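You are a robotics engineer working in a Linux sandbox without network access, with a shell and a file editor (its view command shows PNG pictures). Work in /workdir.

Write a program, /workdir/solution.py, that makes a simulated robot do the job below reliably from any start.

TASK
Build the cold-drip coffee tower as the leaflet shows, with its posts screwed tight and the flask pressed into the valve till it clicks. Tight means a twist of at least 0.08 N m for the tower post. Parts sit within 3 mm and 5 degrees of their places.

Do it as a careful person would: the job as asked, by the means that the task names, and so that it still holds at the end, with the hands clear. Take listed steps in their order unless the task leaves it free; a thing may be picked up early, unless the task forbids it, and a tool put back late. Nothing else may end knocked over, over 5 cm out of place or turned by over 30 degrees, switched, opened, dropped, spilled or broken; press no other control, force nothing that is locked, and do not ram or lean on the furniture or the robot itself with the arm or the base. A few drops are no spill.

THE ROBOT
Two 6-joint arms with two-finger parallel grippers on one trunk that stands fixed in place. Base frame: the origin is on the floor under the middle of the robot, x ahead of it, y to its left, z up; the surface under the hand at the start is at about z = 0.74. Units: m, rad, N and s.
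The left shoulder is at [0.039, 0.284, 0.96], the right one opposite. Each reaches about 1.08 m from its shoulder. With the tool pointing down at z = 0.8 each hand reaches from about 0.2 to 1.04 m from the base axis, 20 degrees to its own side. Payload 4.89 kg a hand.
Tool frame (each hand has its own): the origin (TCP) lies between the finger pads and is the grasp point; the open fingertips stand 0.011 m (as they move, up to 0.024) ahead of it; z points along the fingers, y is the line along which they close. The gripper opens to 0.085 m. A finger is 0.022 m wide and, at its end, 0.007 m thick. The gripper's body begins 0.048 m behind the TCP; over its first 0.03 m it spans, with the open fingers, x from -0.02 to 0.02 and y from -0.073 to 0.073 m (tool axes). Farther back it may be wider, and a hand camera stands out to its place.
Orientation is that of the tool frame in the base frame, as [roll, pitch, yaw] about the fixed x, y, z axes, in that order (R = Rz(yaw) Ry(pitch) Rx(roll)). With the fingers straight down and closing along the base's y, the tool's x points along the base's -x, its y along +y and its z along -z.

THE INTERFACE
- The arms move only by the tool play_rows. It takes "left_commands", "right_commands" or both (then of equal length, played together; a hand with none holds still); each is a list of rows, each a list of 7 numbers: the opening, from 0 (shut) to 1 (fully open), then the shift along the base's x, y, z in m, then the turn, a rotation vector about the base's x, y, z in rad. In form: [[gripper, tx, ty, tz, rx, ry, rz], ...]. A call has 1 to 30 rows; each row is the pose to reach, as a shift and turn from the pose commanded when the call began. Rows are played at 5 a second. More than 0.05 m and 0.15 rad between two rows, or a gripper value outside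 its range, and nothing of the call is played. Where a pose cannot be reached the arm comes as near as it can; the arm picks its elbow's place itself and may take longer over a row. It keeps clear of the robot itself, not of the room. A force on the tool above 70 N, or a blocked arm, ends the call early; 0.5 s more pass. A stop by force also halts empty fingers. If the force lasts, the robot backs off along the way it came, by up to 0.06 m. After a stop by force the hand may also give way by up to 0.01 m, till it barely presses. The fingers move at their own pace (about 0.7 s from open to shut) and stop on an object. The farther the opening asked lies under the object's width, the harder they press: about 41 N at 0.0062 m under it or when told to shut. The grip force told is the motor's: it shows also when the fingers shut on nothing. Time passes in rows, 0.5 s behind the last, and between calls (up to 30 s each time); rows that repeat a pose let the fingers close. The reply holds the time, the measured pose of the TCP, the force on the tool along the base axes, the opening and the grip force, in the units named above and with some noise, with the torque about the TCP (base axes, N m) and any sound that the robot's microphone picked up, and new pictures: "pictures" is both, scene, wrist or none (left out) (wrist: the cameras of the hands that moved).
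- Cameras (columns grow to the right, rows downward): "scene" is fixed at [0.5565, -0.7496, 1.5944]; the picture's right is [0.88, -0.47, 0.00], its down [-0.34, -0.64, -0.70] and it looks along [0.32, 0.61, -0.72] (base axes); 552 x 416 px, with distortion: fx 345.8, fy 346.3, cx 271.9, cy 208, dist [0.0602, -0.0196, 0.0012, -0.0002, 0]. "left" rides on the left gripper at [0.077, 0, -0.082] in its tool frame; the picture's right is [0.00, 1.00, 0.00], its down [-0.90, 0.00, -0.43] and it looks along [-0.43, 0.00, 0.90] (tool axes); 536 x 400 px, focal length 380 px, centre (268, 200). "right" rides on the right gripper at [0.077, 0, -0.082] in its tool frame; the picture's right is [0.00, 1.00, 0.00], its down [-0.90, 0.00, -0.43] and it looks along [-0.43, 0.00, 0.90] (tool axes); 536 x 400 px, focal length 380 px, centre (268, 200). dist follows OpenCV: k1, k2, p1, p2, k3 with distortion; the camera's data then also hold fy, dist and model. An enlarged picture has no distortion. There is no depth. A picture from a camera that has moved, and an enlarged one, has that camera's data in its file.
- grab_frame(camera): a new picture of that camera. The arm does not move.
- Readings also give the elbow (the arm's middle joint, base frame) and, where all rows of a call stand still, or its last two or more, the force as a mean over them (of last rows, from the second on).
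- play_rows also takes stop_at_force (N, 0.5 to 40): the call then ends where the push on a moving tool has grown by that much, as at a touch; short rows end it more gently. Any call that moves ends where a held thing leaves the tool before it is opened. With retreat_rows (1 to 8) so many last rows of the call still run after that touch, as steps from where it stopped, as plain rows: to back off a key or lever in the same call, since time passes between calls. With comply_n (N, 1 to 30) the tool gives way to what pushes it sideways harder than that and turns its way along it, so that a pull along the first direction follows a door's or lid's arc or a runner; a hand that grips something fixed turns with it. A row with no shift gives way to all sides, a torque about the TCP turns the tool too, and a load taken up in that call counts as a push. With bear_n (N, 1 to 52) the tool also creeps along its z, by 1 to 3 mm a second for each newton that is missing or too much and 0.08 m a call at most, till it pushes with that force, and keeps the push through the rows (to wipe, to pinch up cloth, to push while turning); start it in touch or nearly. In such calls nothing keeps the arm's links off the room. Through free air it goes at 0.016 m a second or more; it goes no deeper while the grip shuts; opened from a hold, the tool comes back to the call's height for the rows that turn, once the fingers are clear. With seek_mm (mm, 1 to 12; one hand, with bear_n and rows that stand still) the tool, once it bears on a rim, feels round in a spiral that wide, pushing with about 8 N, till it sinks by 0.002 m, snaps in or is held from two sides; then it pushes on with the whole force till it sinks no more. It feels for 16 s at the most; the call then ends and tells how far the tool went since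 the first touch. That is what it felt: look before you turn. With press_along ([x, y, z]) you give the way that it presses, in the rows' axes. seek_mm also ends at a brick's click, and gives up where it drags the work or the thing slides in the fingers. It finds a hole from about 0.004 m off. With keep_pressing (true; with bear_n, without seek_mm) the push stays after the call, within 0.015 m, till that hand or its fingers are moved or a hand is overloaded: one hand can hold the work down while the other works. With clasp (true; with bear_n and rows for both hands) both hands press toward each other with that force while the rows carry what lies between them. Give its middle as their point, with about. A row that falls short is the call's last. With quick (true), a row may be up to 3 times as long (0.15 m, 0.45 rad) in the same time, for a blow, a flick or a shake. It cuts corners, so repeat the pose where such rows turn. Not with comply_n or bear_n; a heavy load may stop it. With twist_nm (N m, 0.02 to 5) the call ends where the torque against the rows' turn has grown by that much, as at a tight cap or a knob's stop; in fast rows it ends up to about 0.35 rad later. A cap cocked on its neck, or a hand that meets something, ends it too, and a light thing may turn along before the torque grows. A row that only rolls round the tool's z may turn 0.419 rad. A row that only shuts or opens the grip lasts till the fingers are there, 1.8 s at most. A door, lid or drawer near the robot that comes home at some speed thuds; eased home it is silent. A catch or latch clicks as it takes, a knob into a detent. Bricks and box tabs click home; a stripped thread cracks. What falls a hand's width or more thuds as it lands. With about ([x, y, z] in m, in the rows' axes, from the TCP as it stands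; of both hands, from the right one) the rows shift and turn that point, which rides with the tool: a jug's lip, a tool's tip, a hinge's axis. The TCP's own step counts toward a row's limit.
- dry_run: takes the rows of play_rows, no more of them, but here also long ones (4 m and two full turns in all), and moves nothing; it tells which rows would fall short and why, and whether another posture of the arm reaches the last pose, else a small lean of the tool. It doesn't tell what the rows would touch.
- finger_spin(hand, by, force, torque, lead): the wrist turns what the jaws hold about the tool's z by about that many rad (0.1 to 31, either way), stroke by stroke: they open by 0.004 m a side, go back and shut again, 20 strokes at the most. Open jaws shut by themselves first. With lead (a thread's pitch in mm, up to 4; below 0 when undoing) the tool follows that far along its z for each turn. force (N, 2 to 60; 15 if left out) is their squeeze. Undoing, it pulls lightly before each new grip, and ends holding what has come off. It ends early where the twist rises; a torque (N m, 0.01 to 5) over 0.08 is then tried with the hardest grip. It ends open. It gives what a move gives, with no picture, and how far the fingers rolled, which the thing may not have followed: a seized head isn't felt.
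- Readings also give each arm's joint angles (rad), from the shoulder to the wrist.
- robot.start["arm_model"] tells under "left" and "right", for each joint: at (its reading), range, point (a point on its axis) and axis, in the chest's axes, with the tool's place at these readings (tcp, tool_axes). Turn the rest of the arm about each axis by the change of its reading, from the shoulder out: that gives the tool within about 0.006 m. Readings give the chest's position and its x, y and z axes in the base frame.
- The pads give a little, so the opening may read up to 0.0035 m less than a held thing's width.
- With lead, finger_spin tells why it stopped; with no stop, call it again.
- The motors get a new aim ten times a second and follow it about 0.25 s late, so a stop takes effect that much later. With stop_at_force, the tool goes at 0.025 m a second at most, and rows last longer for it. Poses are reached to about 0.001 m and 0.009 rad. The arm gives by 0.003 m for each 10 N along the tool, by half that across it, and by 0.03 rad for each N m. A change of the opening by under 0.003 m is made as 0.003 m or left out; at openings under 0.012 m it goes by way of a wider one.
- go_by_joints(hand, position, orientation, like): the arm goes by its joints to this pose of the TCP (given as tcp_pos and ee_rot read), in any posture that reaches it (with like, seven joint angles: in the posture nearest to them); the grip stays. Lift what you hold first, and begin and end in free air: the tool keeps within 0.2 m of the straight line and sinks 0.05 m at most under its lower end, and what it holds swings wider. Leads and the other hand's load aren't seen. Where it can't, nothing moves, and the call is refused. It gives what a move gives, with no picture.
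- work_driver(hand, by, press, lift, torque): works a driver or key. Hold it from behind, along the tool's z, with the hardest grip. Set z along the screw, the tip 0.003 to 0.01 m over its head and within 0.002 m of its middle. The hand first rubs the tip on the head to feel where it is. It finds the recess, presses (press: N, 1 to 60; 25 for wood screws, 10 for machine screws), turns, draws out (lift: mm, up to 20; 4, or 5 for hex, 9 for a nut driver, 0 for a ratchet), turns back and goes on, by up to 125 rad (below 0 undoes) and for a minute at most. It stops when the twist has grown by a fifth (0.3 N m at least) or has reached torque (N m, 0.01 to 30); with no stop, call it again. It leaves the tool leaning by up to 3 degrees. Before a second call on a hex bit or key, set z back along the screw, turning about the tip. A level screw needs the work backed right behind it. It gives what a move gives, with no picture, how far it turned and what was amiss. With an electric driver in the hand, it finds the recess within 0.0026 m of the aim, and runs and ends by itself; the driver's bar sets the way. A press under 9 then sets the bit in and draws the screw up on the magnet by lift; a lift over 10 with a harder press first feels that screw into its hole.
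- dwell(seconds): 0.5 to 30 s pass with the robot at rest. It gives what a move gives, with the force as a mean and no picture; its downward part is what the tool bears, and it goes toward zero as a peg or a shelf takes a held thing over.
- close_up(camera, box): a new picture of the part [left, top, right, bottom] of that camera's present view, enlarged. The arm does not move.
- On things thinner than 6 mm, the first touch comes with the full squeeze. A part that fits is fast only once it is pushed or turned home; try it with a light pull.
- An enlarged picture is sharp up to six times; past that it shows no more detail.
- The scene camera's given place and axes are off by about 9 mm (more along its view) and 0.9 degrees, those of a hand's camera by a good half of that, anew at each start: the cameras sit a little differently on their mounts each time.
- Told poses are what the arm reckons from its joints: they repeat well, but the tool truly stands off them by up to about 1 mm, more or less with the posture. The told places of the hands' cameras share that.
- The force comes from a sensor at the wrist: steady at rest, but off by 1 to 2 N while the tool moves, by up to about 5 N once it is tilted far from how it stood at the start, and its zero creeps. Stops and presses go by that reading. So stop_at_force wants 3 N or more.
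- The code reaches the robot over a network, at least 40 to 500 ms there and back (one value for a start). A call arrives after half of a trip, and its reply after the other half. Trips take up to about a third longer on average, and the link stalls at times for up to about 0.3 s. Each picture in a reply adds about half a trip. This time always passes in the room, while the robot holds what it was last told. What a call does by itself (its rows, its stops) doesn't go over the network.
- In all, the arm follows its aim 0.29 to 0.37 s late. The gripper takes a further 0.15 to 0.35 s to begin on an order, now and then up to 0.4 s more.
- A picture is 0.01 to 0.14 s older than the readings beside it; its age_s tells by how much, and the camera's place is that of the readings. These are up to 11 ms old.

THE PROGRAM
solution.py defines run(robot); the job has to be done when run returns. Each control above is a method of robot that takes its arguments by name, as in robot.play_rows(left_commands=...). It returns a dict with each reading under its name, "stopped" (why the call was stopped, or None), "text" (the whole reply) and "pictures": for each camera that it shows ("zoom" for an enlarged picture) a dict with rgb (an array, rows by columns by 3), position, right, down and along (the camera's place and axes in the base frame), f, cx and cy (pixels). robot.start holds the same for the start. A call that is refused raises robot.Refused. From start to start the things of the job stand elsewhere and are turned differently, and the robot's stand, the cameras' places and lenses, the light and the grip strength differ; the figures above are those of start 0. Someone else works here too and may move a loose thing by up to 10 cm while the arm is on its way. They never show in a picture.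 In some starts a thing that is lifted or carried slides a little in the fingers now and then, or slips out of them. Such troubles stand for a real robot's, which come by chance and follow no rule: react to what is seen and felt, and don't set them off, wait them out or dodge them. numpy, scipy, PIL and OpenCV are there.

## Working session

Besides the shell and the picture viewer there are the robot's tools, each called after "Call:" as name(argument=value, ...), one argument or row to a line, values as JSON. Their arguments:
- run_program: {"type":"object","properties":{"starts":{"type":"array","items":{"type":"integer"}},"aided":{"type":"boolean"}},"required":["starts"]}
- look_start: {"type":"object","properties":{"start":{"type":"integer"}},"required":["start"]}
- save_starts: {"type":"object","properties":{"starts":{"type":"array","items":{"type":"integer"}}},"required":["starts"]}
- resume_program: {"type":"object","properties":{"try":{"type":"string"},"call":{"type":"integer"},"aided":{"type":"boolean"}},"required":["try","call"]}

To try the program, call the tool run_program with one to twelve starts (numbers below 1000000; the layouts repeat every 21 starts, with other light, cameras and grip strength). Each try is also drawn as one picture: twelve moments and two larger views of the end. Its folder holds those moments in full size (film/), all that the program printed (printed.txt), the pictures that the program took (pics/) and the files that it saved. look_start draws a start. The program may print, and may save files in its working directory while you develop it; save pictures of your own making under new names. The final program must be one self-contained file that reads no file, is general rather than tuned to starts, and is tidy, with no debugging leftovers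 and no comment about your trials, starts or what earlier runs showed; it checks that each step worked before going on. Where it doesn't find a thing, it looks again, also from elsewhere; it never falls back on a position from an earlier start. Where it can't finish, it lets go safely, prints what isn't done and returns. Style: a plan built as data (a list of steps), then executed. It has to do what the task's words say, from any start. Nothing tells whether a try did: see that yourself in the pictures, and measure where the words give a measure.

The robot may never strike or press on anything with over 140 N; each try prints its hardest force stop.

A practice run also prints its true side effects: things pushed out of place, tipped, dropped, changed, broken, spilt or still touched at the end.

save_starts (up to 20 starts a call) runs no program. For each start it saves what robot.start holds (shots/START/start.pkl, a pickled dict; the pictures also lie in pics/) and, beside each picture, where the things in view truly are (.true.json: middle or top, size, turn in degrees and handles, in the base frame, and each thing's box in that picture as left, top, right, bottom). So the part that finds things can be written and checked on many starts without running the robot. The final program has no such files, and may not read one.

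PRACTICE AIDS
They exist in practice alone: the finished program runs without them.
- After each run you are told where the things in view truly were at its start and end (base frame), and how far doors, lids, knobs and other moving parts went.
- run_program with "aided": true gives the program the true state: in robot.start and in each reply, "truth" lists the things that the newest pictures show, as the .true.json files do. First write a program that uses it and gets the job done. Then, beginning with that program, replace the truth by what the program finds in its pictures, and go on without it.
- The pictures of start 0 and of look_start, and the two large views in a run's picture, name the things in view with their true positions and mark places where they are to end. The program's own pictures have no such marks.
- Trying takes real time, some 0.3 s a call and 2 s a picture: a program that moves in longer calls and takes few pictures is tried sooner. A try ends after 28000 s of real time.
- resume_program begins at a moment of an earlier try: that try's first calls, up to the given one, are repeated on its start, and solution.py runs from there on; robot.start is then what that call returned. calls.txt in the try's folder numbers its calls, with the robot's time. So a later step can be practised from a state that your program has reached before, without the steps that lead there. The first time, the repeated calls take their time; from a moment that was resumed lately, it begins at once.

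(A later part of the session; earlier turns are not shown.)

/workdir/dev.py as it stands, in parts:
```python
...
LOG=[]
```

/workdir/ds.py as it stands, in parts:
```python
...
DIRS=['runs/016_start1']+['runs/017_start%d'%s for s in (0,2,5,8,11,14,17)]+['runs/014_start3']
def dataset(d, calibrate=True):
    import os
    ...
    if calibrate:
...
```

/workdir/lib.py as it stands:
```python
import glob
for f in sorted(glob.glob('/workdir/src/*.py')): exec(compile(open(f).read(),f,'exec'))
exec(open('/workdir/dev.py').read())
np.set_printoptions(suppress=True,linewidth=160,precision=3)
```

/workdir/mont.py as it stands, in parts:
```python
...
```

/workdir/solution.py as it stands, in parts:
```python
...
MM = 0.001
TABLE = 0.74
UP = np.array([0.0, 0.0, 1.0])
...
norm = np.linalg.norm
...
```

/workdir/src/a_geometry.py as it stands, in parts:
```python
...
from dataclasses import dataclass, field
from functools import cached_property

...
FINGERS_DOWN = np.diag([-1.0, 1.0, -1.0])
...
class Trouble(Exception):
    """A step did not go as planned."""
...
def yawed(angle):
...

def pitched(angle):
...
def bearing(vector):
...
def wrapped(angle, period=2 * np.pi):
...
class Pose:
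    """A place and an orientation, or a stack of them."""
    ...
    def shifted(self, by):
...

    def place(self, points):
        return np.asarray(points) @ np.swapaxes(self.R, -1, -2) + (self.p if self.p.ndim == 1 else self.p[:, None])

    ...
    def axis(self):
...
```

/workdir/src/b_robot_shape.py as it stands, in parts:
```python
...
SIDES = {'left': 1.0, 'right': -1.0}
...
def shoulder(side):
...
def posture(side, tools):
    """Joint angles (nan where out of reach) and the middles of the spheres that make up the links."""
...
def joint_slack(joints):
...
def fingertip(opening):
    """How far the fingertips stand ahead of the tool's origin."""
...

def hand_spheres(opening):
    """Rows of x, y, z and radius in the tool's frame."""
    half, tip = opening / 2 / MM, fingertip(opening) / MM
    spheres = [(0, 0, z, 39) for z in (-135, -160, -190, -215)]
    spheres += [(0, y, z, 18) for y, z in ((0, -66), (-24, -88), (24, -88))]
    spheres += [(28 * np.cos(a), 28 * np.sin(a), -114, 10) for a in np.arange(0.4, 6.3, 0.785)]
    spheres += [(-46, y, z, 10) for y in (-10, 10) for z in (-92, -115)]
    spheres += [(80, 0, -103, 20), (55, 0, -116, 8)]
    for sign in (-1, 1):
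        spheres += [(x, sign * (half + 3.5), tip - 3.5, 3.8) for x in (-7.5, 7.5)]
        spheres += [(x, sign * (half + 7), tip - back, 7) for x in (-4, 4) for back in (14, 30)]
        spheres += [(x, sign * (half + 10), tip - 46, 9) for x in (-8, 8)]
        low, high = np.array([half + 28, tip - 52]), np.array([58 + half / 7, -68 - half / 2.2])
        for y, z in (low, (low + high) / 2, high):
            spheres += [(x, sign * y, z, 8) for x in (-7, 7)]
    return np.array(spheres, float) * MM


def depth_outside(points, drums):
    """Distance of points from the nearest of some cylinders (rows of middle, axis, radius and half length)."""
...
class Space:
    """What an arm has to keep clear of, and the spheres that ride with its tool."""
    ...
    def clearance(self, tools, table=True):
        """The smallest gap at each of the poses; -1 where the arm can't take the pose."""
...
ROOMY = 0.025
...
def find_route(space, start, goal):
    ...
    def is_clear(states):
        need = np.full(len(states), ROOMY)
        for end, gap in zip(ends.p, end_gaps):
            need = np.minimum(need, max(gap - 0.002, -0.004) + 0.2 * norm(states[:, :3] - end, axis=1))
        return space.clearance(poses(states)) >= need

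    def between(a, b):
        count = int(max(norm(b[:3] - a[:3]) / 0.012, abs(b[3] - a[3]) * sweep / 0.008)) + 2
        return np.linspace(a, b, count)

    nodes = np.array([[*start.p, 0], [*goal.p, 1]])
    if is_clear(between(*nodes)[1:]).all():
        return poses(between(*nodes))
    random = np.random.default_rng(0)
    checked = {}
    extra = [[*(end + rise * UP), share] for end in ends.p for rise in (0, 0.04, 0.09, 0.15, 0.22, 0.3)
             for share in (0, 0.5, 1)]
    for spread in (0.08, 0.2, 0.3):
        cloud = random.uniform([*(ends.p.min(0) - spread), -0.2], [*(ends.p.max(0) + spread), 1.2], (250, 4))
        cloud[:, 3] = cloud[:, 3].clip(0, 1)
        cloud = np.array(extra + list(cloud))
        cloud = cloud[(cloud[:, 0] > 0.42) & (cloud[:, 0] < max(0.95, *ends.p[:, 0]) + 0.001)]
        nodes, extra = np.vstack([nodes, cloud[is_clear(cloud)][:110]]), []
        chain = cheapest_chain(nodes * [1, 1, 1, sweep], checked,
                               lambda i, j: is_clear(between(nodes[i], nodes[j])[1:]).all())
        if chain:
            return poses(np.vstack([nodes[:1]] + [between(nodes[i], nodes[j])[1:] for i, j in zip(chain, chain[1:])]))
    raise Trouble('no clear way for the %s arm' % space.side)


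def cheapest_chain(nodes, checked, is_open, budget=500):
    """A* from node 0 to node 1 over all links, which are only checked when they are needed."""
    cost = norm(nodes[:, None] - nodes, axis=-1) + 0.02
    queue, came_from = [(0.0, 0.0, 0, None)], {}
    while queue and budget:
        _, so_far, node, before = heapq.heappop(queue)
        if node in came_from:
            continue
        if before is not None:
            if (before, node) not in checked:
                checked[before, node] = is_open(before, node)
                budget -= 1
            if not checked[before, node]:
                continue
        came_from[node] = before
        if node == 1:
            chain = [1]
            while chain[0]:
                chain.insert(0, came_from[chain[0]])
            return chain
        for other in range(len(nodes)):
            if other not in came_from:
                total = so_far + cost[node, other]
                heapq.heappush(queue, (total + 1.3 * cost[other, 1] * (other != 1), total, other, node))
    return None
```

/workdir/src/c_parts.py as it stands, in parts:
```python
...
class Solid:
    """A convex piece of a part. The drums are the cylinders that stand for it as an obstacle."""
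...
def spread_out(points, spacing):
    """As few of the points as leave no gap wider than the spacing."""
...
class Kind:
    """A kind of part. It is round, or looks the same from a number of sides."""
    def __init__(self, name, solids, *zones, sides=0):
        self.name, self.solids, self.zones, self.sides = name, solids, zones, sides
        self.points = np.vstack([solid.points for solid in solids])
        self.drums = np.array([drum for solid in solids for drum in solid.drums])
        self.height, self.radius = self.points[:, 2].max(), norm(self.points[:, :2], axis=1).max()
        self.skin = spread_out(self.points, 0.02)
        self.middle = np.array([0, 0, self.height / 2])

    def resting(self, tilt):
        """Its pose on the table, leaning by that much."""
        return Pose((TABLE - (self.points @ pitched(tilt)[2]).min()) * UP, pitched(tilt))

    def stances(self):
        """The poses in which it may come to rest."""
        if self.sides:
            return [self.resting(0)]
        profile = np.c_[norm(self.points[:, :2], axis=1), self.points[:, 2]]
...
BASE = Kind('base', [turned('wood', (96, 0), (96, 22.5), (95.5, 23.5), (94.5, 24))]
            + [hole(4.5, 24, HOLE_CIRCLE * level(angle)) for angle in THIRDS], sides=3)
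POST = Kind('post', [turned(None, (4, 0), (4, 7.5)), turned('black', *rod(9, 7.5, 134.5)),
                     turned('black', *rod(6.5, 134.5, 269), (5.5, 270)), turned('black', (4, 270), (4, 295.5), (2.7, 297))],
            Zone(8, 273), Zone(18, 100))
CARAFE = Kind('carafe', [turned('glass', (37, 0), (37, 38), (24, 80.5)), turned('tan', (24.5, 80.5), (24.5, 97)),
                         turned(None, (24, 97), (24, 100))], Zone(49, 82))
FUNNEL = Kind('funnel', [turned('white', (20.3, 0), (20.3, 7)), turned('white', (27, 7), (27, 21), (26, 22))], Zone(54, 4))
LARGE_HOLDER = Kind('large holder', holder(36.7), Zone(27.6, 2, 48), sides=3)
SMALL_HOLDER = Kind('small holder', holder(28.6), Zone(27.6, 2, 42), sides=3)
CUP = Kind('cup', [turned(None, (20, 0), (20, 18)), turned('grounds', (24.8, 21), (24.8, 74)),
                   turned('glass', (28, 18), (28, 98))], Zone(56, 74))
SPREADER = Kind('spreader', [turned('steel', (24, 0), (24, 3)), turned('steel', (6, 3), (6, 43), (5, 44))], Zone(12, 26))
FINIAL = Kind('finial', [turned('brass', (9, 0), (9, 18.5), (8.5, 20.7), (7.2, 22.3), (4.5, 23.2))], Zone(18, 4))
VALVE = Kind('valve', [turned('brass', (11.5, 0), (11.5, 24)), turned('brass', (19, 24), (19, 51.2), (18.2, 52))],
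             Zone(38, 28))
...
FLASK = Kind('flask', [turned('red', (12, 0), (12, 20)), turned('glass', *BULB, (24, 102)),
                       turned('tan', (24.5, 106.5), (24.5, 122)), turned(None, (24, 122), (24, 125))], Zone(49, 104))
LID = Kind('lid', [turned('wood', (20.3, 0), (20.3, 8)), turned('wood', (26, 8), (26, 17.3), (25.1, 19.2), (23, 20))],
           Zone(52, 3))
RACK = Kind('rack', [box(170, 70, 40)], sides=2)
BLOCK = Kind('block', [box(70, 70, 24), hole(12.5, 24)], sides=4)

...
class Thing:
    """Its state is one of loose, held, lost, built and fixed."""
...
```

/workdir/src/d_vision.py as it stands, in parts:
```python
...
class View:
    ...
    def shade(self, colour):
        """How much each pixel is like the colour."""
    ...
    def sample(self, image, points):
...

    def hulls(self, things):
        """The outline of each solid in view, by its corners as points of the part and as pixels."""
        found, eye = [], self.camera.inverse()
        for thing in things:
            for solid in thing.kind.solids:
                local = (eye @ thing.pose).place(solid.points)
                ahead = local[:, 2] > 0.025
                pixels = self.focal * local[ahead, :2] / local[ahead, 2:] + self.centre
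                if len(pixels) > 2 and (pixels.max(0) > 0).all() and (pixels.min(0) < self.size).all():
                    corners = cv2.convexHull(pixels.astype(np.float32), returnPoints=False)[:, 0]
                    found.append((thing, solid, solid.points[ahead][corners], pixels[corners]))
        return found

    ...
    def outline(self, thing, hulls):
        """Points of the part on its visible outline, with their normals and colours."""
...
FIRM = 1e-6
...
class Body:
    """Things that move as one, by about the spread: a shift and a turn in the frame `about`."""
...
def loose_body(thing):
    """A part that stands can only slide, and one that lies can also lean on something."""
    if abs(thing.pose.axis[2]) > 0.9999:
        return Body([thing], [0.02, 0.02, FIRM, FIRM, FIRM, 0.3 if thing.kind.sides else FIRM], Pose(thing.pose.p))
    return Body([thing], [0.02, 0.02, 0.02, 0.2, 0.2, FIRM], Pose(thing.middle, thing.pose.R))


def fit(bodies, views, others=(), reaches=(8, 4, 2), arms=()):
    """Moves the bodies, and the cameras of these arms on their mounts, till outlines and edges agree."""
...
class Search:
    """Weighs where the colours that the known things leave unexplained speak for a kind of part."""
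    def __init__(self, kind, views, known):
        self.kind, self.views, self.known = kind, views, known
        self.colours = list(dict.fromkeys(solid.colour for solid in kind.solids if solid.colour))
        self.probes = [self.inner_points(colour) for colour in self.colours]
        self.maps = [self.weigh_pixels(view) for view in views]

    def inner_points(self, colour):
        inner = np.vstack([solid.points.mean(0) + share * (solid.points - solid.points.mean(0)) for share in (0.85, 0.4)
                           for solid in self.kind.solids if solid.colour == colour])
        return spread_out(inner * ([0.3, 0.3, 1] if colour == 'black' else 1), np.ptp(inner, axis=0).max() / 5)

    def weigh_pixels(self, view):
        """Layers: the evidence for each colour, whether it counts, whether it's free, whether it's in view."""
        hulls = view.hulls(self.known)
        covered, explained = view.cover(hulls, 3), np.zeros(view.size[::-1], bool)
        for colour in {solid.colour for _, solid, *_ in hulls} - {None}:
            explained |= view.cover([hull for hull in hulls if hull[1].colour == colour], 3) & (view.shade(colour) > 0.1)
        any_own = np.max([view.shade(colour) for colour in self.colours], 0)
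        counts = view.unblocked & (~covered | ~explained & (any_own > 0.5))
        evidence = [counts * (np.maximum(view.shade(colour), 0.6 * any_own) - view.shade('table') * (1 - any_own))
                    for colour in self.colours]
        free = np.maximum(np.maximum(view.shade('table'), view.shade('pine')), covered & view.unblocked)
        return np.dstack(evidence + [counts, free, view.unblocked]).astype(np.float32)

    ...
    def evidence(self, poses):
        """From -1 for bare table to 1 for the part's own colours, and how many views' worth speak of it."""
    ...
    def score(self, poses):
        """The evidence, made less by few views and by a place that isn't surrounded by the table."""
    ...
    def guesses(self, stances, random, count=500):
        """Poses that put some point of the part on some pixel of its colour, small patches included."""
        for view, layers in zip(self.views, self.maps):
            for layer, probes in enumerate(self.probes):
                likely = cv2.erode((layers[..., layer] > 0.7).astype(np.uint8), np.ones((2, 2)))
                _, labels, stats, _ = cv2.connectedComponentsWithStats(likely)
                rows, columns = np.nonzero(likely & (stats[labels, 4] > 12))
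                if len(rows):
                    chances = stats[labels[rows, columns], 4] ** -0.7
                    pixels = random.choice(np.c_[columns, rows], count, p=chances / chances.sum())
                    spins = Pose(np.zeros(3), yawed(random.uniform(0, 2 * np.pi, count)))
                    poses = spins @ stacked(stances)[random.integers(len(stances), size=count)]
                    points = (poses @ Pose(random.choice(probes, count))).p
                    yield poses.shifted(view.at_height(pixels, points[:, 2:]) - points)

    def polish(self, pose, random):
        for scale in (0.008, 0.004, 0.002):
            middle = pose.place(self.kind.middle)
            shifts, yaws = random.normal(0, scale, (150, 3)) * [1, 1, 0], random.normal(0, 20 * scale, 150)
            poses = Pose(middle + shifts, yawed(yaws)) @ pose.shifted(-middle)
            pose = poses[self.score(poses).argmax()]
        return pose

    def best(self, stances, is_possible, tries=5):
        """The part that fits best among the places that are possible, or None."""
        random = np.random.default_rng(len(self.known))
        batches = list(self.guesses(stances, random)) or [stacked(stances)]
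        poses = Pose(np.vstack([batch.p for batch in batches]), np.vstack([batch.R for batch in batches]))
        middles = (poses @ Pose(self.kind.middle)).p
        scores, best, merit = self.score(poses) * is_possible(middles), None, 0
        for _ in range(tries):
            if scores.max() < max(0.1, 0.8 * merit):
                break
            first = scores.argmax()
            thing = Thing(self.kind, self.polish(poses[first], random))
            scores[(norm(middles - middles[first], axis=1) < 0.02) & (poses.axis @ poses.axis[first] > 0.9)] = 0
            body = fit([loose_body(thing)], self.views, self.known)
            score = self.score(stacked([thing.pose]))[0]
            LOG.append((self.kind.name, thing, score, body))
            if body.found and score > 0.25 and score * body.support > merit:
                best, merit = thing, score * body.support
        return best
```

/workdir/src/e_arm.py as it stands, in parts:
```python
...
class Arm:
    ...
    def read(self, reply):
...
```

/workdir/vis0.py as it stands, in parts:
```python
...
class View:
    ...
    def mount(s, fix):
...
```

```bash
cd /workdir; python3 - <<'EOF'
s=open('src/d_vision.py').read()
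a=s.index("    def inner_points"); b=s.index("    def weigh_pixels")
s=s[:a]+'''    def inner_points(self, colour):
        inner = []
        for points in [solid.points for solid in self.kind.solids if solid.colour == colour]:
            shrunk = (points - points.mean(0)) * np.clip(1 - 0.01 / (np.ptp(points, axis=0) + 1e-6), 0.2, 1)
            inner += [points.mean(0) + shrunk, points.mean(0) + shrunk / 2]
        return spread_out(np.vstack(inner), np.ptp(np.vstack(inner), axis=0).max() / 6)

'''+s[b:]
a=s.index("    def polish"); b=s.index("    def best")
s=s[:a]+'''    def polish(self, thing, random):
        for scale in (0.012, 0.008, 0.004, 0.002):
            shifts, yaws = random.normal(0, scale, (150, 3)) * [1, 1, 0], random.normal(0, 20 * scale, 150)
            poses = Pose(thing.middle + shifts, yawed(yaws)) @ thing.pose.shifted(-thing.middle)
            thing.pose = poses[self.score(poses).argmax()]

    def refit(self, thing):
        """Fits the outline. A part that isn't round is tried at every heading as well."""
        if self.kind.sides:
            fit([loose_body(thing)], self.views, self.known, (12, 6))
            poses = thing.pose @ Pose(np.zeros(3), yawed(np.linspace(-np.pi, np.pi, 120) / self.kind.sides))
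            thing.pose = poses[gaussian_filter1d(self.evidence(poses)[0], 2, mode='wrap').argmax()]
        return fit([loose_body(thing)], self.views, self.known)

'''+s[b:]
s=s.replace("""            thing = Thing(self.kind, self.polish(poses[first], random))
""","""            thing = Thing(self.kind, poses[first])
            self.polish(thing, random)
""").replace("""            body = fit([loose_body(thing)], self.views, self.known)
            score""","""            body = self.refit(thing)
            score""")
open('src/d_vision.py','w').write(s)
s=open('src/c_parts.py').read()
s=s.replace("""BLOCK = Kind(""","""RACK_PLACES = np.array([(x, 0, 6) for x in (-55, 0, 55)]) * MM
FULL_RACK = Kind('rack of posts', RACK.solids + [Solid(solid.colour, solid.points + place, [])
                                                 for place in RACK_PLACES for solid in POST.solids], sides=2)
BLOCK = Kind(""")
open('src/c_parts.py','w').write(s)
EOF
cat > src/f_bench.py <<'EOF'
# ---------------------------------------------------------------- what is on the table

STOCK = [BASE, FULL_RACK, LARGE_HOLDER, SMALL_HOLDER, FLASK, CARAFE, CUP, LID, FUNNEL, SPREADER, VALVE,
         FINIAL, FINIAL, FINIAL, BLOCK]
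LANDMARKS = (BASE, LARGE_HOLDER, SMALL_HOLDER, LID, FUNNEL, SPREADER, FINIAL)
GRID = np.stack(np.meshgrid(np.arange(0.4, 1.3, 0.005), np.arange(-0.95, 1.0, 0.005), [TABLE]), -1)[:, :, 0]


def stances(kind, fallen):
    """How the part is put out, or any way it may lie after a fall. The flask's bulb rests on one of its facets."""
    if kind is FLASK:
        return [kind.resting(0).shifted(0.0055 * UP)] + [kind.resting(tilt) for tilt in (1.13, 1.45, 1.77)]
    return kind.stances() if fallen else [kind.resting(0)]


def largest_patch(cells):
    """The convex outline of the largest patch of grid cells."""
    cells = cv2.morphologyEx(cells.astype(np.uint8), cv2.MORPH_OPEN, np.ones((3, 3)))
    _, labels, stats, _ = cv2.connectedComponentsWithStats(cells)
    if len(stats) < 2:
        return np.zeros((0, 2))
    hull = cv2.convexHull(GRID[labels == 1 + stats[1:, 4].argmax()][:, :2].astype(np.float32))
    return cv2.approxPolyDP(hull, 0.006, True)[:, 0].astype(float)


def outward(polygon):
    sides = np.roll(polygon, -1, 0) - polygon
    return sides[:, ::-1] * [1, -1] / norm(sides, axis=1)[:, None]


class Bench:
    def __init__(self):
        self.things, self.edge, self.leaflet = [], np.zeros((0, 2)), np.zeros((0, 8))

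    def all(self, kind):
        return [thing for thing in self.things if thing.kind is kind]

    def present(self, *without):
        return [thing for thing in self.things if thing.state != 'lost' and thing not in without]

    def drums(self, *without):
        return np.vstack([self.leaflet] + [thing.drums() for thing in self.present(*without) if thing.state != 'held'])

    def margin(self, points):
        """How far inside the table's edge the points are."""
        return ((self.edge * outward(self.edge)).sum(1) - points[..., :2] @ outward(self.edge).T).min(-1)

    def is_on_table(self, points):
        return (self.margin(points) > 0) & (depth_outside(points, self.leaflet) > 0)

    def map_table(self, views):
        """Finds the table's edge, and the leaflet that leans back from it."""
        def seen_as(colour):
            return np.max([view.sample(view.shade(colour), GRID) for view in views], 0) > 0.7
        self.edge = largest_patch(seen_as('table'))
        if len(self.edge) < 3:
            raise Trouble('the table is not in view')
        paper = largest_patch(seen_as('white') & ~seen_as('table') & (self.margin(GRID) > -0.1))
        if len(paper) > 2:
            ends = np.stack([paper, np.roll(paper, -1, 0)], 1)
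            side = np.argmax(norm(ends[:, 1] - ends[:, 0], axis=1) * (outward(paper)[:, 0] < -0.7))
            back = np.r_[-outward(paper)[side], 0]
            self.leaflet = np.array([[*(np.r_[ends[side].mean(0), TABLE] + (0.05 + 0.45 * rise) * back + rise * UP),
                                      *np.cross(back, UP), 0.045, norm(ends[side, 1] - ends[side, 0]) / 2 + 0.02]
                                     for rise in np.arange(0.01, 0.3, 0.045)])

    def missing(self):
        kinds = list(STOCK)
        for thing in self.things:
            if thing.kind is not POST:
                kinds.remove(FULL_RACK if thing.kind is RACK else thing.kind)
        return kinds

    def take_stock(self, views):
        """Adds the parts that these views show for the first time."""
        for kind in self.missing():
            thing = Search(kind, views, self.present()).best(stances(kind, False), self.is_on_table)
            if thing and kind is FULL_RACK:
                self.things += [Thing(POST, thing.pose @ Pose(place)) for place in RACK_PLACES]
                self.things.append(Thing(RACK, thing.pose, 'fixed'))
            elif thing:
                self.things.append(Thing(kind, thing.pose, 'fixed' if kind is BLOCK else 'loose'))
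            if thing and kind is BASE:
                self.calibrate(views, (16, 8, 4))

    def calibrate(self, views, reaches=(8, 4, 2)):
        """Finds how the cameras sit on their mounts, from parts that they saw in several poses of the wrist."""
        bodies = [loose_body(thing) for thing in self.present() if thing.kind in LANDMARKS]
        fit(bodies, views, self.present(), reaches, list(dict.fromkeys(view.arm for view in views)))
EOF
cat > t.py <<'EOF'
exec(open('ds.py').read())
import sys
for d in [DIRS[int(k)] for k in sys.argv[1]]:
    arms,S,C,T=dataset(d,False); t0=time.time(); print(d[-7:],end=''); LOG.clear()
    b=Bench(); b.map_table(S); b.take_stock(S); b.calibrate(S); M=[a.mount for a in arms.values()]; b.calibrate(S+C)
    for t in b.things:
        e=min([norm(o.middle-t.middle) for o in T if o.kind is t.kind],default=0); y=min([abs(wrapped(o.pose.yaw-t.pose.yaw,2*np.pi/3)) for o in T if o.kind is t.kind and t.kind.sides],default=0)
        if e>0.0025 or y>0.02: print(' %s %.1f %.2f'%(t.kind.name,e*1000,y),end='')
    print(' missing',[k.name for k in b.missing()],'time %.0f'%(time.time()-t0),[norm(m.p-a.mount.p).round(4).item() for m,a in zip(M,arms.values())],len(b.edge),b.leaflet[0,[0,1,3,7]])
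    im=np.full((380,800,3),255,np.uint8); px=lambda p:tuple(int(x) for x in ((1-p[1])*400,(1.3-p[0])*400))
    cv2.polylines(im,[np.array([px(p) for p in b.edge])],True,(0,0,0))
    for dr in b.drums():
        if abs(dr[5])>0.9: cv2.circle(im,px(dr),int(dr[6]*400),(255,0,0))
        else: cv2.line(im,px(dr[:3]-dr[3:6]*dr[7]),px(dr[:3]+dr[3:6]*dr[7]),(0,0,255))
    cv2.imwrite('v/m_%s.png'%d.split('start')[1],im)
    pickle.dump(dict(edge=b.edge,leaflet=b.leaflet,fixed=[(t.kind.name,t.pose.p,t.pose.R) for t in b.things if t.state=='fixed']),open(d+'/bench.pk','wb'))
EOF
export OMP_NUM_THREADS=1 OPENBLAS_NUM_THREADS=1; (python3 t.py 0123 > v/o1.txt 2>&1 &  python3 t.py 45678 > v/o2.txt 2>&1; wait); cat v/o1.txt v/o2.txt; python3 mont.py v/a.png 3 0.6 v/m_*.png
```

```text
_start1Traceback (most recent call last):
  File "/workdir/t.py", line 5, in <module>
    b=Bench(); b.map_table(S); b.take_stock(S); b.calibrate(S); M=[a.mount for a in arms.values()]; b.calibrate(S+C)
                               ~~~~~~~~~~~~^^^
  File "/workdir/src/f_bench.py", line 77, in take_stock
    thing = Search(kind, views, self.present()).best(stances(kind, False), self.is_on_table)
  File "/workdir/src/d_vision.py", line 327, in best
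    body = self.refit(thing)
  File "/workdir/src/d_vision.py", line 310, in refit
    thing.pose = poses[gaussian_filter1d(self.evidence(poses)[0], 2, mode='wrap').argmax()]
                 ~~~~~^^^^^^^^^^^^^^^^^^^^^^^^^^^^^^^^^^^^^^^^^^^^^^^^^^^^^^^^^^^^^^^^^^^^^
  File "/workdir/src/a_geometry.py", line 71, in __getitem__
    return Pose(self.p[index], self.R[index])
                ~~~~~~^^^^^^^
IndexError: index 81 is out of bounds for axis 0 with size 3
_start8Traceback (most recent call last):
  File "/workdir/t.py", line 5, in <module>
    b=Bench(); b.map_table(S); b.take_stock(S); b.calibrate(S); M=[a.mount for a in arms.values()]; b.calibrate(S+C)
                               ~~~~~~~~~~~~^^^
  File "/workdir/src/f_bench.py", line 77, in take_stock
    thing = Search(kind, views, self.present()).best(stances(kind, False), self.is_on_table)
  File "/workdir/src/d_vision.py", line 327, in best
    body = self.refit(thing)
  File "/workdir/src/d_vision.py", line 311, in refit
    return fit([loose_body(thing)], self.views, self.known)
  File "/workdir/src/d_vision.py", line 194, in fit
    hulls = view.hulls(everything)
  File "/workdir/src/d_vision.py", line 92, in hulls
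    local = (eye @ thing.pose).place(solid.points)
             ~~~~^~~~~~~~~~~~
  File "/workdir/src/a_geometry.py", line 68, in __matmul__
    return Pose(self.p + np.einsum('...ij,...j->...i', self.R, other.p), self.R @ other.R)
                         ~~~~~~~~~^^^^^^^^^^^^^^^^^^^^^^^^^^^^^^^^^^^^^
    return c_einsum(*operands, **kwargs)
ValueError: einstein sum subscripts string contains too many subscripts for operand 1Traceback (most recent call last):
  File "/workdir/mont.py", line 14, in <module>
    a=sys.argv[1:]; mont(a[3:],a[0],int(a[1]),'r' in a[2],float(a[2].strip('r') or 1))
                    ~~~~^^^^^^^^^^^^^^^^^^^^^^^^^^^^^^^^^^^^^^^^^^^^^^^^^^^^^^^^^^^^^^
  File "/workdir/mont.py", line 4, in mont
    ims=[np.array(Image.open(f).convert('RGB')) for f in files]
                  ~~~~~~~~~~^^^
    fp = builtins.open(filename, "rb")
FileNotFoundError: [Errno 2] No such file or directory: 'v/m_*.png'
```

View /workdir/v/a.png

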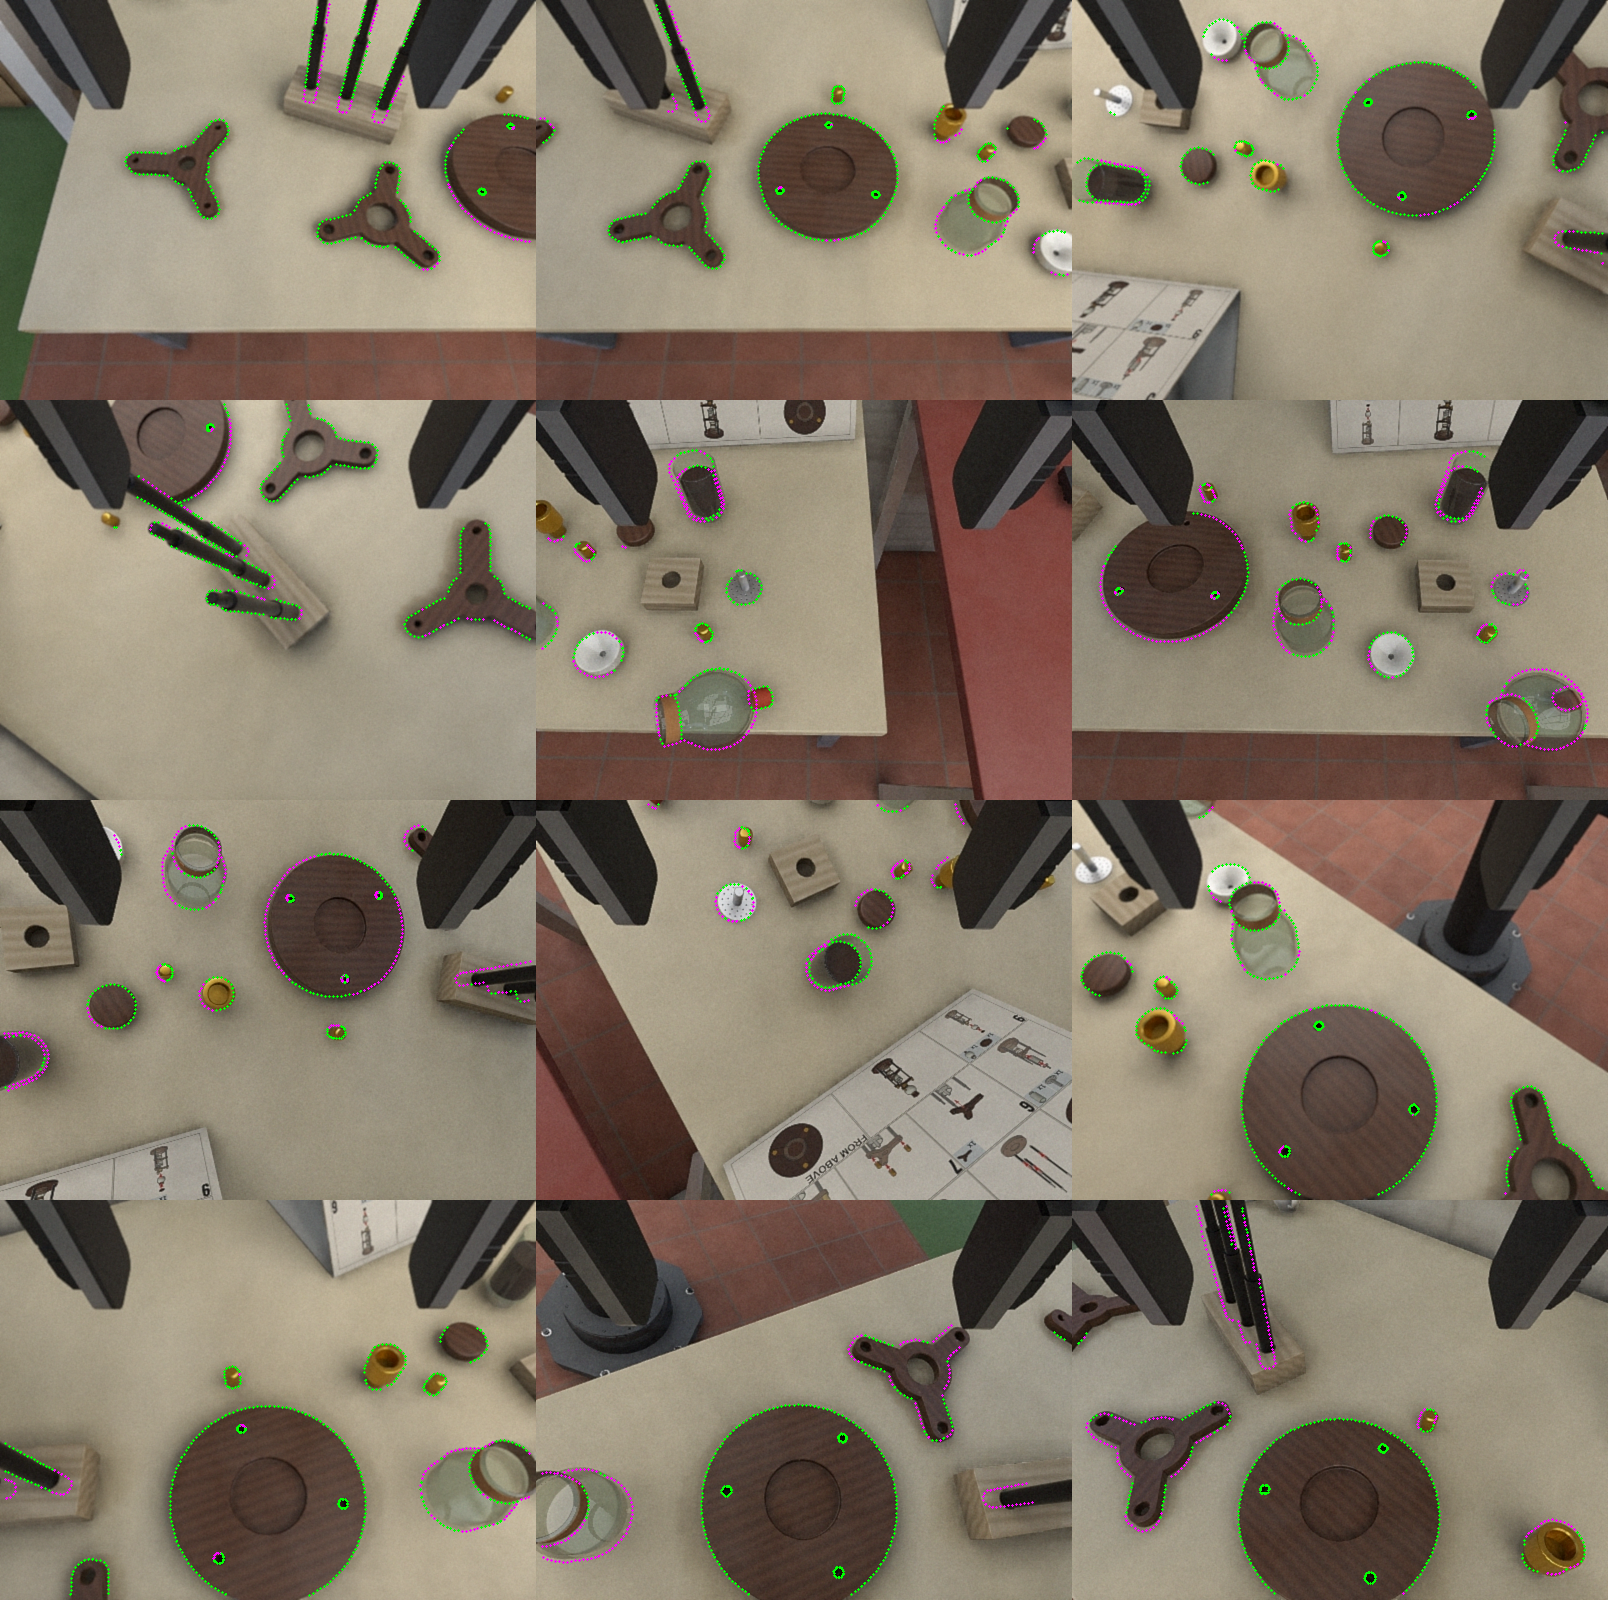

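```bash
cd /workdir; python3 - <<'EOF'
s=open('src/a_geometry.py').read()
s=s.replace("""    def place(self, points):""","""    def spun(self, angles):
        \"\"\"Turned about its own z.\"\"\"
        return self @ Pose(np.zeros(np.shape(angles) + (3,)), yawed(angles))

    def place(self, points):""")
open('src/a_geometry.py','w').write(s)
s=open('src/d_vision.py').read()
s=s.replace("thing.pose @ Pose(np.zeros(3), yawed(np.linspace(-np.pi, np.pi, 120) / self.kind.sides))","thing.pose.spun(np.linspace(-np.pi, np.pi, 120) / self.kind.sides)")
s=s.replace("spins = Pose(np.zeros(3), yawed(random.uniform(0, 2 * np.pi, count)))","spins = Pose(np.zeros(3)).spun(random.uniform(0, 2 * np.pi, count))")
open('src/d_vision.py','w').write(s)
EOF
rm v/a.png; export OMP_NUM_THREADS=1 OPENBLAS_NUM_THREADS=1; (python3 t.py 0123 > v/o1.txt 2>&1 &  python3 t.py 45678 > v/o2.txt 2>&1; wait); cat v/o1.txt v/o2.txt; python3 mont.py v/a.png 3 0.6 v/m_*.png
```

```text
_start1 missing [] time 19 [0.0018, 0.0012] 9 [ 1.134 -0.291  0.164  0.111]
_start0 missing [] time 16 [0.0028, 0.0022] 7 [ 1.074 -0.331  0.075  0.221]
_start2 flask 3.1 0.00 missing [] time 14 [0.0022, 0.0036] 6 [ 1.104 -0.371 -0.11   0.201]
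_start5 base 0.3 0.53 missing [] time 13 [0.0034, 0.0054] 9 [ 1.107 -0.248 -0.048  0.175]
_start8 base 0.1 1.00 post 2.8 0.00 post 2.5 0.00 missing [] time 17 [0.0012, 0.0011] 8 [ 1.084 -0.341 -0.119  0.146]
start11 post 2.5 0.00 missing [] time 17 [0.0014, 0.0016] 11 [ 1.104 -0.475  0.145  0.124]
start14 post 2.8 0.00 missing [] time 13 [0.0027, 0.0012] 6 [ 1.097 -0.278  0.079  0.178]
start17 cup 3.9 0.00 missing [] time 13 [0.0021, 0.0039] 7 [ 1.042 -0.304 -0.119  0.209]
_start3 missing [] time 11 [0.0007, 0.0036] 10 [ 1.092 -0.224  0.017  0.17 ]
```

View /workdir/v/a.png

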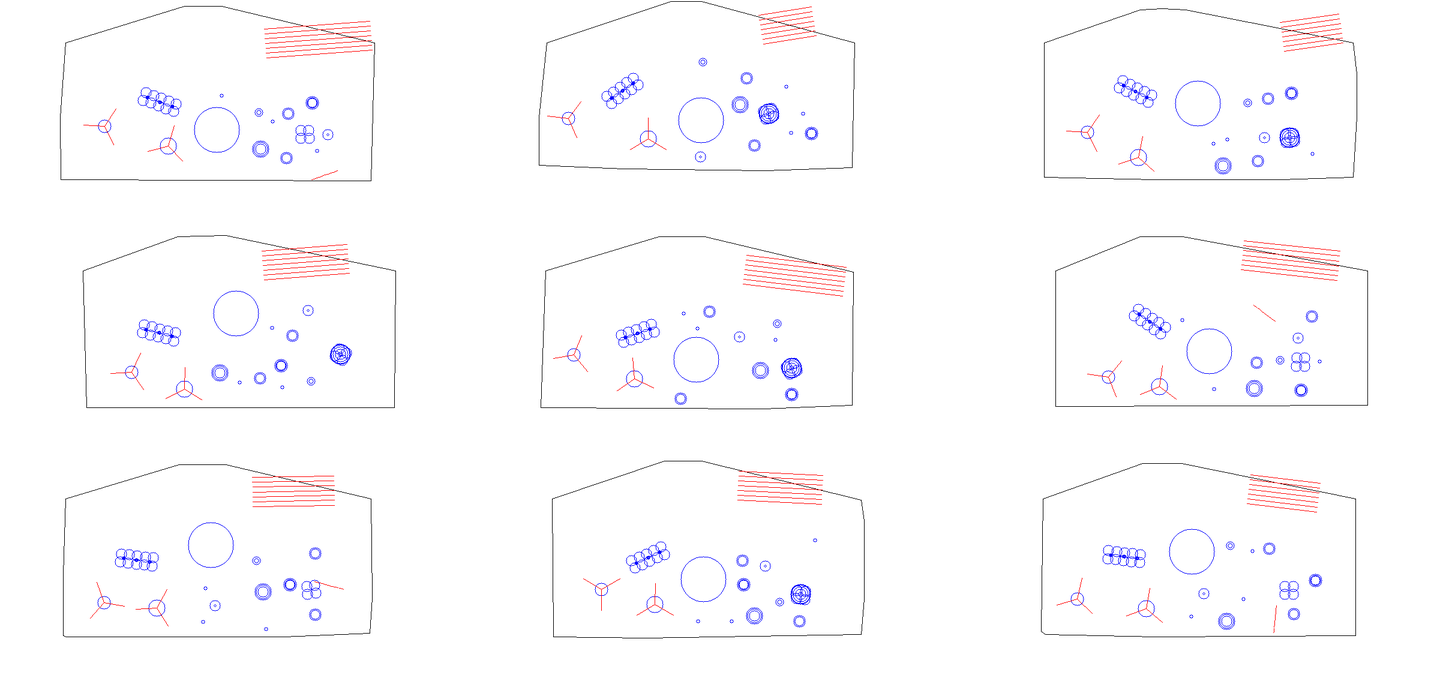

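```bash
cd /workdir; python3 - <<'EOF'
s=open('src/d_vision.py').read()
a=s.index("        self.colours = list("); b=s.index("    def weigh_pixels")
s=s[:a]+"""        self.colours, self.probes = list(kind.probes), list(kind.probes.values())
        self.maps = [self.weigh_pixels(view) for view in views]

"""+s[b:]
s=s.replace("return Body([thing], [0.02, 0.02, 0.02, 0.2, 0.2, FIRM], Pose(thing.middle, thing.pose.R))","return Body([thing], [0.02, 0.02, 0.0005, 0.2, 0.2, 0.2], Pose(thing.middle))")
s=s.replace("            LOG.append((self.kind.name, thing, score, body))\n","")
s=s.replace("""    def hulls(self, things):""","""    def lacks(self, thing):
        \"\"\"Whether the table shows bare where the thing should be.\"\"\"
        bare = [self.sample(self.shade('table'), points) * (1 - self.sample(self.shade(colour), points))
                for colour, probes in thing.kind.probes.items() for points in [thing.pose.place(probes)]]
        return np.concatenate(bare).mean() > 0.65

    def hulls(self, things):""")
open('src/d_vision.py','w').write(s)
s=open('src/c_parts.py').read()
s=s.replace("""        self.middle = np.array([0, 0, self.height / 2])
""","""        self.middle = np.array([0, 0, self.height / 2])
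        self.probes = {solid.colour: self.inner_points(solid.colour) for solid in solids if solid.colour}

    def inner_points(self, colour):
        inner = []
        for points in [solid.points for solid in self.solids if solid.colour == colour]:
            shrunk = (points - points.mean(0)) * np.clip(1 - 0.01 / (np.ptp(points, axis=0) + 1e-6), 0.2, 1)
            inner += [points.mean(0) + shrunk, points.mean(0) + shrunk / 2]
        return spread_out(np.vstack(inner), np.ptp(np.vstack(inner), axis=0).max() / 6)
""")
open('src/c_parts.py','w').write(s)
s=open('src/f_bench.py').read()
s=s.replace("paper = largest_patch(seen_as('white') & ~seen_as('table') & (self.margin(GRID) > -0.1))",
"white = cv2.morphologyEx(seen_as('white').astype(np.uint8), cv2.MORPH_CLOSE, np.ones((4, 4)))\n        paper = largest_patch(white & ~seen_as('table') & (self.margin(GRID) > -0.1))")
s=s.replace("""                self.calibrate(views, (16, 8, 4))
""","""                self.calibrate(views, (16, 8, 4))
                Search(BASE, views, []).refit(self.things[-1])
""")
s=s.replace("""        fit(bodies, views, self.present(), reaches, list(dict.fromkeys(view.arm for view in views)))
""","""        fit(bodies, views, self.present(), reaches, list(dict.fromkeys(view.arm for view in views)))

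    def refit(self, views):
        for thing in self.present():
            Search(thing.kind, views, self.present(thing)).refit(thing)

    def search(self, thing, views, fallen):
        \"\"\"Looks for a part anywhere in these views, on the table or on the base, and tells whether it is there.\"\"\"
        ways = stances(thing.kind, fallen)
        ways += [way.shifted(BASE.height * UP) for way in ways if fallen]
        found = Search(thing.kind, views, self.present(thing)).best(ways, self.is_on_table, 8)
        if found:
            thing.pose, thing.state = found.pose, 'loose'
        return bool(found)

    def ceiling(self, point):
        \"\"\"How high a hand has to rise from this point to be out from between the posts.\"\"\"
        posts = [post for post in self.all(POST) if post.state == 'built']
        among = posts and norm((point - self.all(BASE)[0].pose.p)[:2]) < BASE.radius + 0.01
        return TABLE + 0.35 if among else TABLE

    def gaps(self, starts, ends, thing):
        \"\"\"How near the thing comes, seen from above, to each of some straight lines.\"\"\"
        skin = thing.pose.place(thing.kind.skin)[:, None, :2]
        lines = (ends - starts)[..., :2]
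        share = np.clip(((skin - starts[..., :2]) * lines).sum(-1) / ((lines ** 2).sum(-1) + 1e-9), 0, 1)
        return norm(skin - starts[..., :2] - share[..., None] * lines, axis=-1).min(0) - 0.003
""")
open('src/f_bench.py','w').write(s)
s=open('src/b_robot_shape.py').read()
s=s.replace("""def hand_spheres(opening):
    \"\"\"Rows of x, y, z and radius in the tool's frame.\"\"\"
    half, tip = opening / 2 / MM, fingertip(opening) / MM""","""def hand_spheres(opening, closing=0.0):
    \"\"\"Rows of x, y, z and radius in the tool's frame, with the fingers as long as they get in closing by so much.\"\"\"
    half, tip = opening / 2 / MM, fingertip(opening - closing) / MM""")
s=s.replace("""        need = np.full(len(states), ROOMY)
""","""        need = np.full(len(states), room)
""").replace("""    nodes = np.array([[*start.p, 0], [*goal.p, 1]])
""","""    nodes, room = np.array([[*start.p, 0], [*goal.p, 1]]), ROOMY
""").replace("""    checked = {}
""","").replace("    for spread in (0.08, 0.2, 0.3):","    for spread, room in ((0.08, ROOMY), (0.2, ROOMY), (0.1, 0.012), (0.3, 0.007)):").replace("""        chain = cheapest_chain(nodes * [1, 1, 1, sweep], checked,
                               lambda i, j: is_clear(between(nodes[i], nodes[j])[1:]).all())""","""        chain = cheapest_chain(nodes * [1, 1, 1, sweep], lambda i, j: is_clear(between(nodes[i], nodes[j])[1:]).all())""")
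s=s.replace("def cheapest_chain(nodes, checked, is_open, budget=500):","def cheapest_chain(nodes, is_open, budget=500):").replace("""            if (before, node) not in checked:
                checked[before, node] = is_open(before, node)
                budget -= 1
            if not checked[before, node]:
                continue
""","""            budget -= 1
            if not is_open(before, node):
                continue
""")
s=s.replace("""        nodes, extra = np.vstack([nodes, cloud[is_clear(cloud)][:110]]), []""","""        nodes = np.vstack([nodes[:2], cloud[is_clear(cloud)][:130]])""")
open('src/b_robot_shape.py','w').write(s)
EOF
cat > src/g_grips.py <<'EOF'
# ---------------------------------------------------------------- choosing grips and places

TILTS = np.radians([0, 12, 25, 35, 45, 55, 65, 75, 90])
TAKING_PLAY, LEAVING_PLAY = 0.016, 0.009
STANDOFF = 0.08


@dataclass
class Grip:
    """The tool's pose in the part's frame, and the part's width between the pads."""
    tool: Pose
    width: float
    cost: float


@cache
def grips(kind):
    """Grips that lean about the line of the jaws, with the camera under or over the hand, the best first."""
    found = []
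    for rank, zone in enumerate(kind.zones):
        for tilt in np.r_[TILTS, -TILTS[1:4]] if zone.out else TILTS:
            for flip in (0, np.pi) if tilt or zone.out else (0,):
                R = pitched(tilt) @ FINGERS_DOWN @ yawed(flip)
                bite = 10 if tilt < 1.2 else min(10, zone.width / 2 - 3)
                contact = np.array([zone.out, 0, zone.floor + bite * np.cos(tilt) + 11 * abs(np.sin(tilt))]) * MM
                tool = Pose(contact + (bite * MM - fingertip(zone.width * MM)) * R[:, 2], R)
                found.append(Grip(tool, zone.width * MM, rank + abs(tilt) * (0.6 if flip else 1.2)))
    return sorted(found, key=lambda grip: grip.cost)


def awkwardness(space, lines):
    """For each tool pose of some stacks that are passed in turn: more for little room or reach, infinite for none."""
    slack = np.min([joint_slack(posture(space.side, tools)[0]) for tools in lines], 0)
    cost = np.where(slack > 0.06, 6 * np.maximum(0.35 - slack, 0) + 0.05 / (0.5 + slack.clip(0)), np.inf)
    for tools in lines:
        left = np.flatnonzero(cost < np.inf)
        gaps = space.clearance(tools[left])
        cost[left] += np.where(gaps > 0.001, 3 * np.maximum(1 - gaps / 0.018, 0) ** 2 / len(lines), np.inf)
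    return cost


class Stop:
    """A pose at which a part is to be taken or left, among the things that stand on the bench by then."""

    def __init__(self, bench, thing, pose, taking, sink=0.0):
        self.kind, self.pose, self.taking, self.sink = thing.kind, pose, taking, sink
        self.others, self.own = bench.drums(thing), Thing(thing.kind, pose).drums()
        self.ceiling, self.known = bench.ceiling(pose.place(thing.kind.middle)), {}

    def rise(self, grip):
        return max(STANDOFF, self.sink + 0.045, self.ceiling - (self.pose @ grip.tool).p[2])

    def best(self, side, grip):
        """The cost of this grip here, and the pose of the part, turned about its axis to suit it."""
        if (side, id(grip)) not in self.known:
            poses = self.pose.spun(np.linspace(0, 2 * np.pi, self.kind.sides or 120, endpoint=False))
            tools, rise = poses @ grip.tool, self.rise(grip)
            play = TAKING_PLAY if self.taking else LEAVING_PLAY
            spheres = hand_spheres(grip.width + play, play)
            steps = np.linspace(0, rise, 2 + int(rise / 0.03))
            cost = awkwardness(Space(side, self.others, spheres), [tools.shifted(step * UP) for step in steps])
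            left = np.flatnonzero(cost < np.inf)
            away = -tools.axis[left] if self.taking else UP
            cost[left] += awkwardness(Space(side, np.vstack([self.others, self.own]), spheres),
                                      [tools[left].shifted(step * away) for step in steps])
            self.known[side, id(grip)] = cost.min() / 2, poses[cost.argmin()]
        return self.known[side, id(grip)]


@dataclass
class Move:
    side: str
    grip: Grip
    start: Stop
    end: Stop


def plan_move(start, end):
    """The best arm and grip for taking a part from one stop to the other, or None."""
    best, least = None, np.inf
    for grip in grips(start.kind):
        for side in SIDES:
            cost = grip.cost
            for stop in (end, start):
                cost += stop.best(side, grip)[0] if cost < least else 0
            if cost < least:
                best, least = Move(side, grip, start, end), cost
    return best


def free_spots(bench, thing, site):
    """Poses on the table for a part, clear of the other things and of the base's way to its site, near ones first."""
    base, radius = bench.all(BASE)[0], max(thing.kind.radius, 0.07 * (thing.kind is FLASK))
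    spots = GRID[::3, ::3].reshape(-1, 3)
    spots = spots[(bench.margin(spots) > radius + 0.025) & (depth_outside(spots, bench.leaflet) > radius + 0.06)]
    room = np.min([bench.gaps(spots, spots, other) for other in bench.present(thing)]
                  + [norm(spots - point, axis=1) - BASE.radius - 0.02 for point in np.linspace(base.pose.p, site, 9)], 0)
    room -= radius
    far = np.min([norm((spots - shoulder(side))[:, :2], axis=1) for side in SIDES], 0)
    cost = norm(spots - thing.middle, axis=1) + 8 * np.maximum(0.055 - room, 0) + 3 * np.maximum(far - 0.8, 0)
    cost[room < 0.015] = np.inf
    for _ in range(25):
        if cost.min() == np.inf:
            return
        spot = spots[cost.argmin()]
        cost[norm(spots - spot, axis=1) < 0.06] = np.inf
        heading = yawed(bearing(spot - min(map(shoulder, SIDES), key=lambda joint: norm(spot - joint))))
        rest = Pose(np.zeros(3), heading) @ thing.kind.resting(1.13 if thing.kind is FLASK else 0)
        yield rest.shifted((spot - rest.place(thing.kind.middle)) * [1, 1, 0])


def choose_site(bench):
    """Where the base is to stand: in easy reach of both arms, with few things in its way."""
    base = bench.all(BASE)[0]
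    sites = GRID.reshape(-1, 3)
    sites = np.vstack([base.pose.p, sites[(np.abs(sites[:, :2] - [0.7, 0]) < [0.16, 0.22]).all(1)]])
    left, right = (norm((sites - shoulder(side))[:, :2], axis=1) for side in ('left', 'right'))
    cost = norm(sites - base.pose.p, axis=1) + 60 * (np.maximum(left - 0.79, 0) + np.maximum(right - 0.765, 0))
    cost += 300 * np.maximum(BASE.radius + 0.01 - bench.margin(sites), 0)
    for thing in bench.present(base):
        lack = crowding(bench, thing, sites)
        cost += 600 * lack if thing.state == 'fixed' else (lack > 0) * (2.5 if thing.kind is FLASK else 0.5)
    return sites[cost.argmin()]


def crowding(bench, thing, sites):
    """By how much a thing is too near to the base's way to each site, or to the tower that is to stand there."""
    start = bench.all(BASE)[0].pose.p
    on_the_way = min(0.012, bench.gaps(start, start[None], thing)[0] - BASE.radius - 0.003)
    return np.maximum(0, BASE.radius + np.maximum(on_the_way - bench.gaps(start, sites, thing),
                                                  0.025 - bench.gaps(sites, sites, thing)))
EOF
sed -i 's/from functools import cached_property/from functools import cache, cached_property/' src/a_geometry.py; cat src/e_arm.py | head -5; ls runs/*/pics 2>/dev/null | head -20; ls v | head -50
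```

```text
# ---------------------------------------------------------------- one arm


class Slipped(Trouble):
    """The held part has left the fingers."""
runs/002_start1/pics:
000_left.json
000_left.png
000_right.json
000_right.png
000_scene.json
000_scene.png

runs/003_start0/pics:
000_left.json
000_left.png
000_right.json
000_right.png
000_scene.json
000_scene.png
001_right.json
001_right.png
002_zoom.json
002_zoom.png
003_zoom.json
a.png
b.png
l1.png
l2.png
l3.png
leaf.png
leafs.png
m1.png
m2.png
m_0.png
m_1.png
m_11.png
m_14.png
m_17.png
m_2.png
m_3.png
m_5.png
m_8.png
o1.txt
o2.txt
scenes0.png
scenes18.png
scenes9.png
tones.pkl
```

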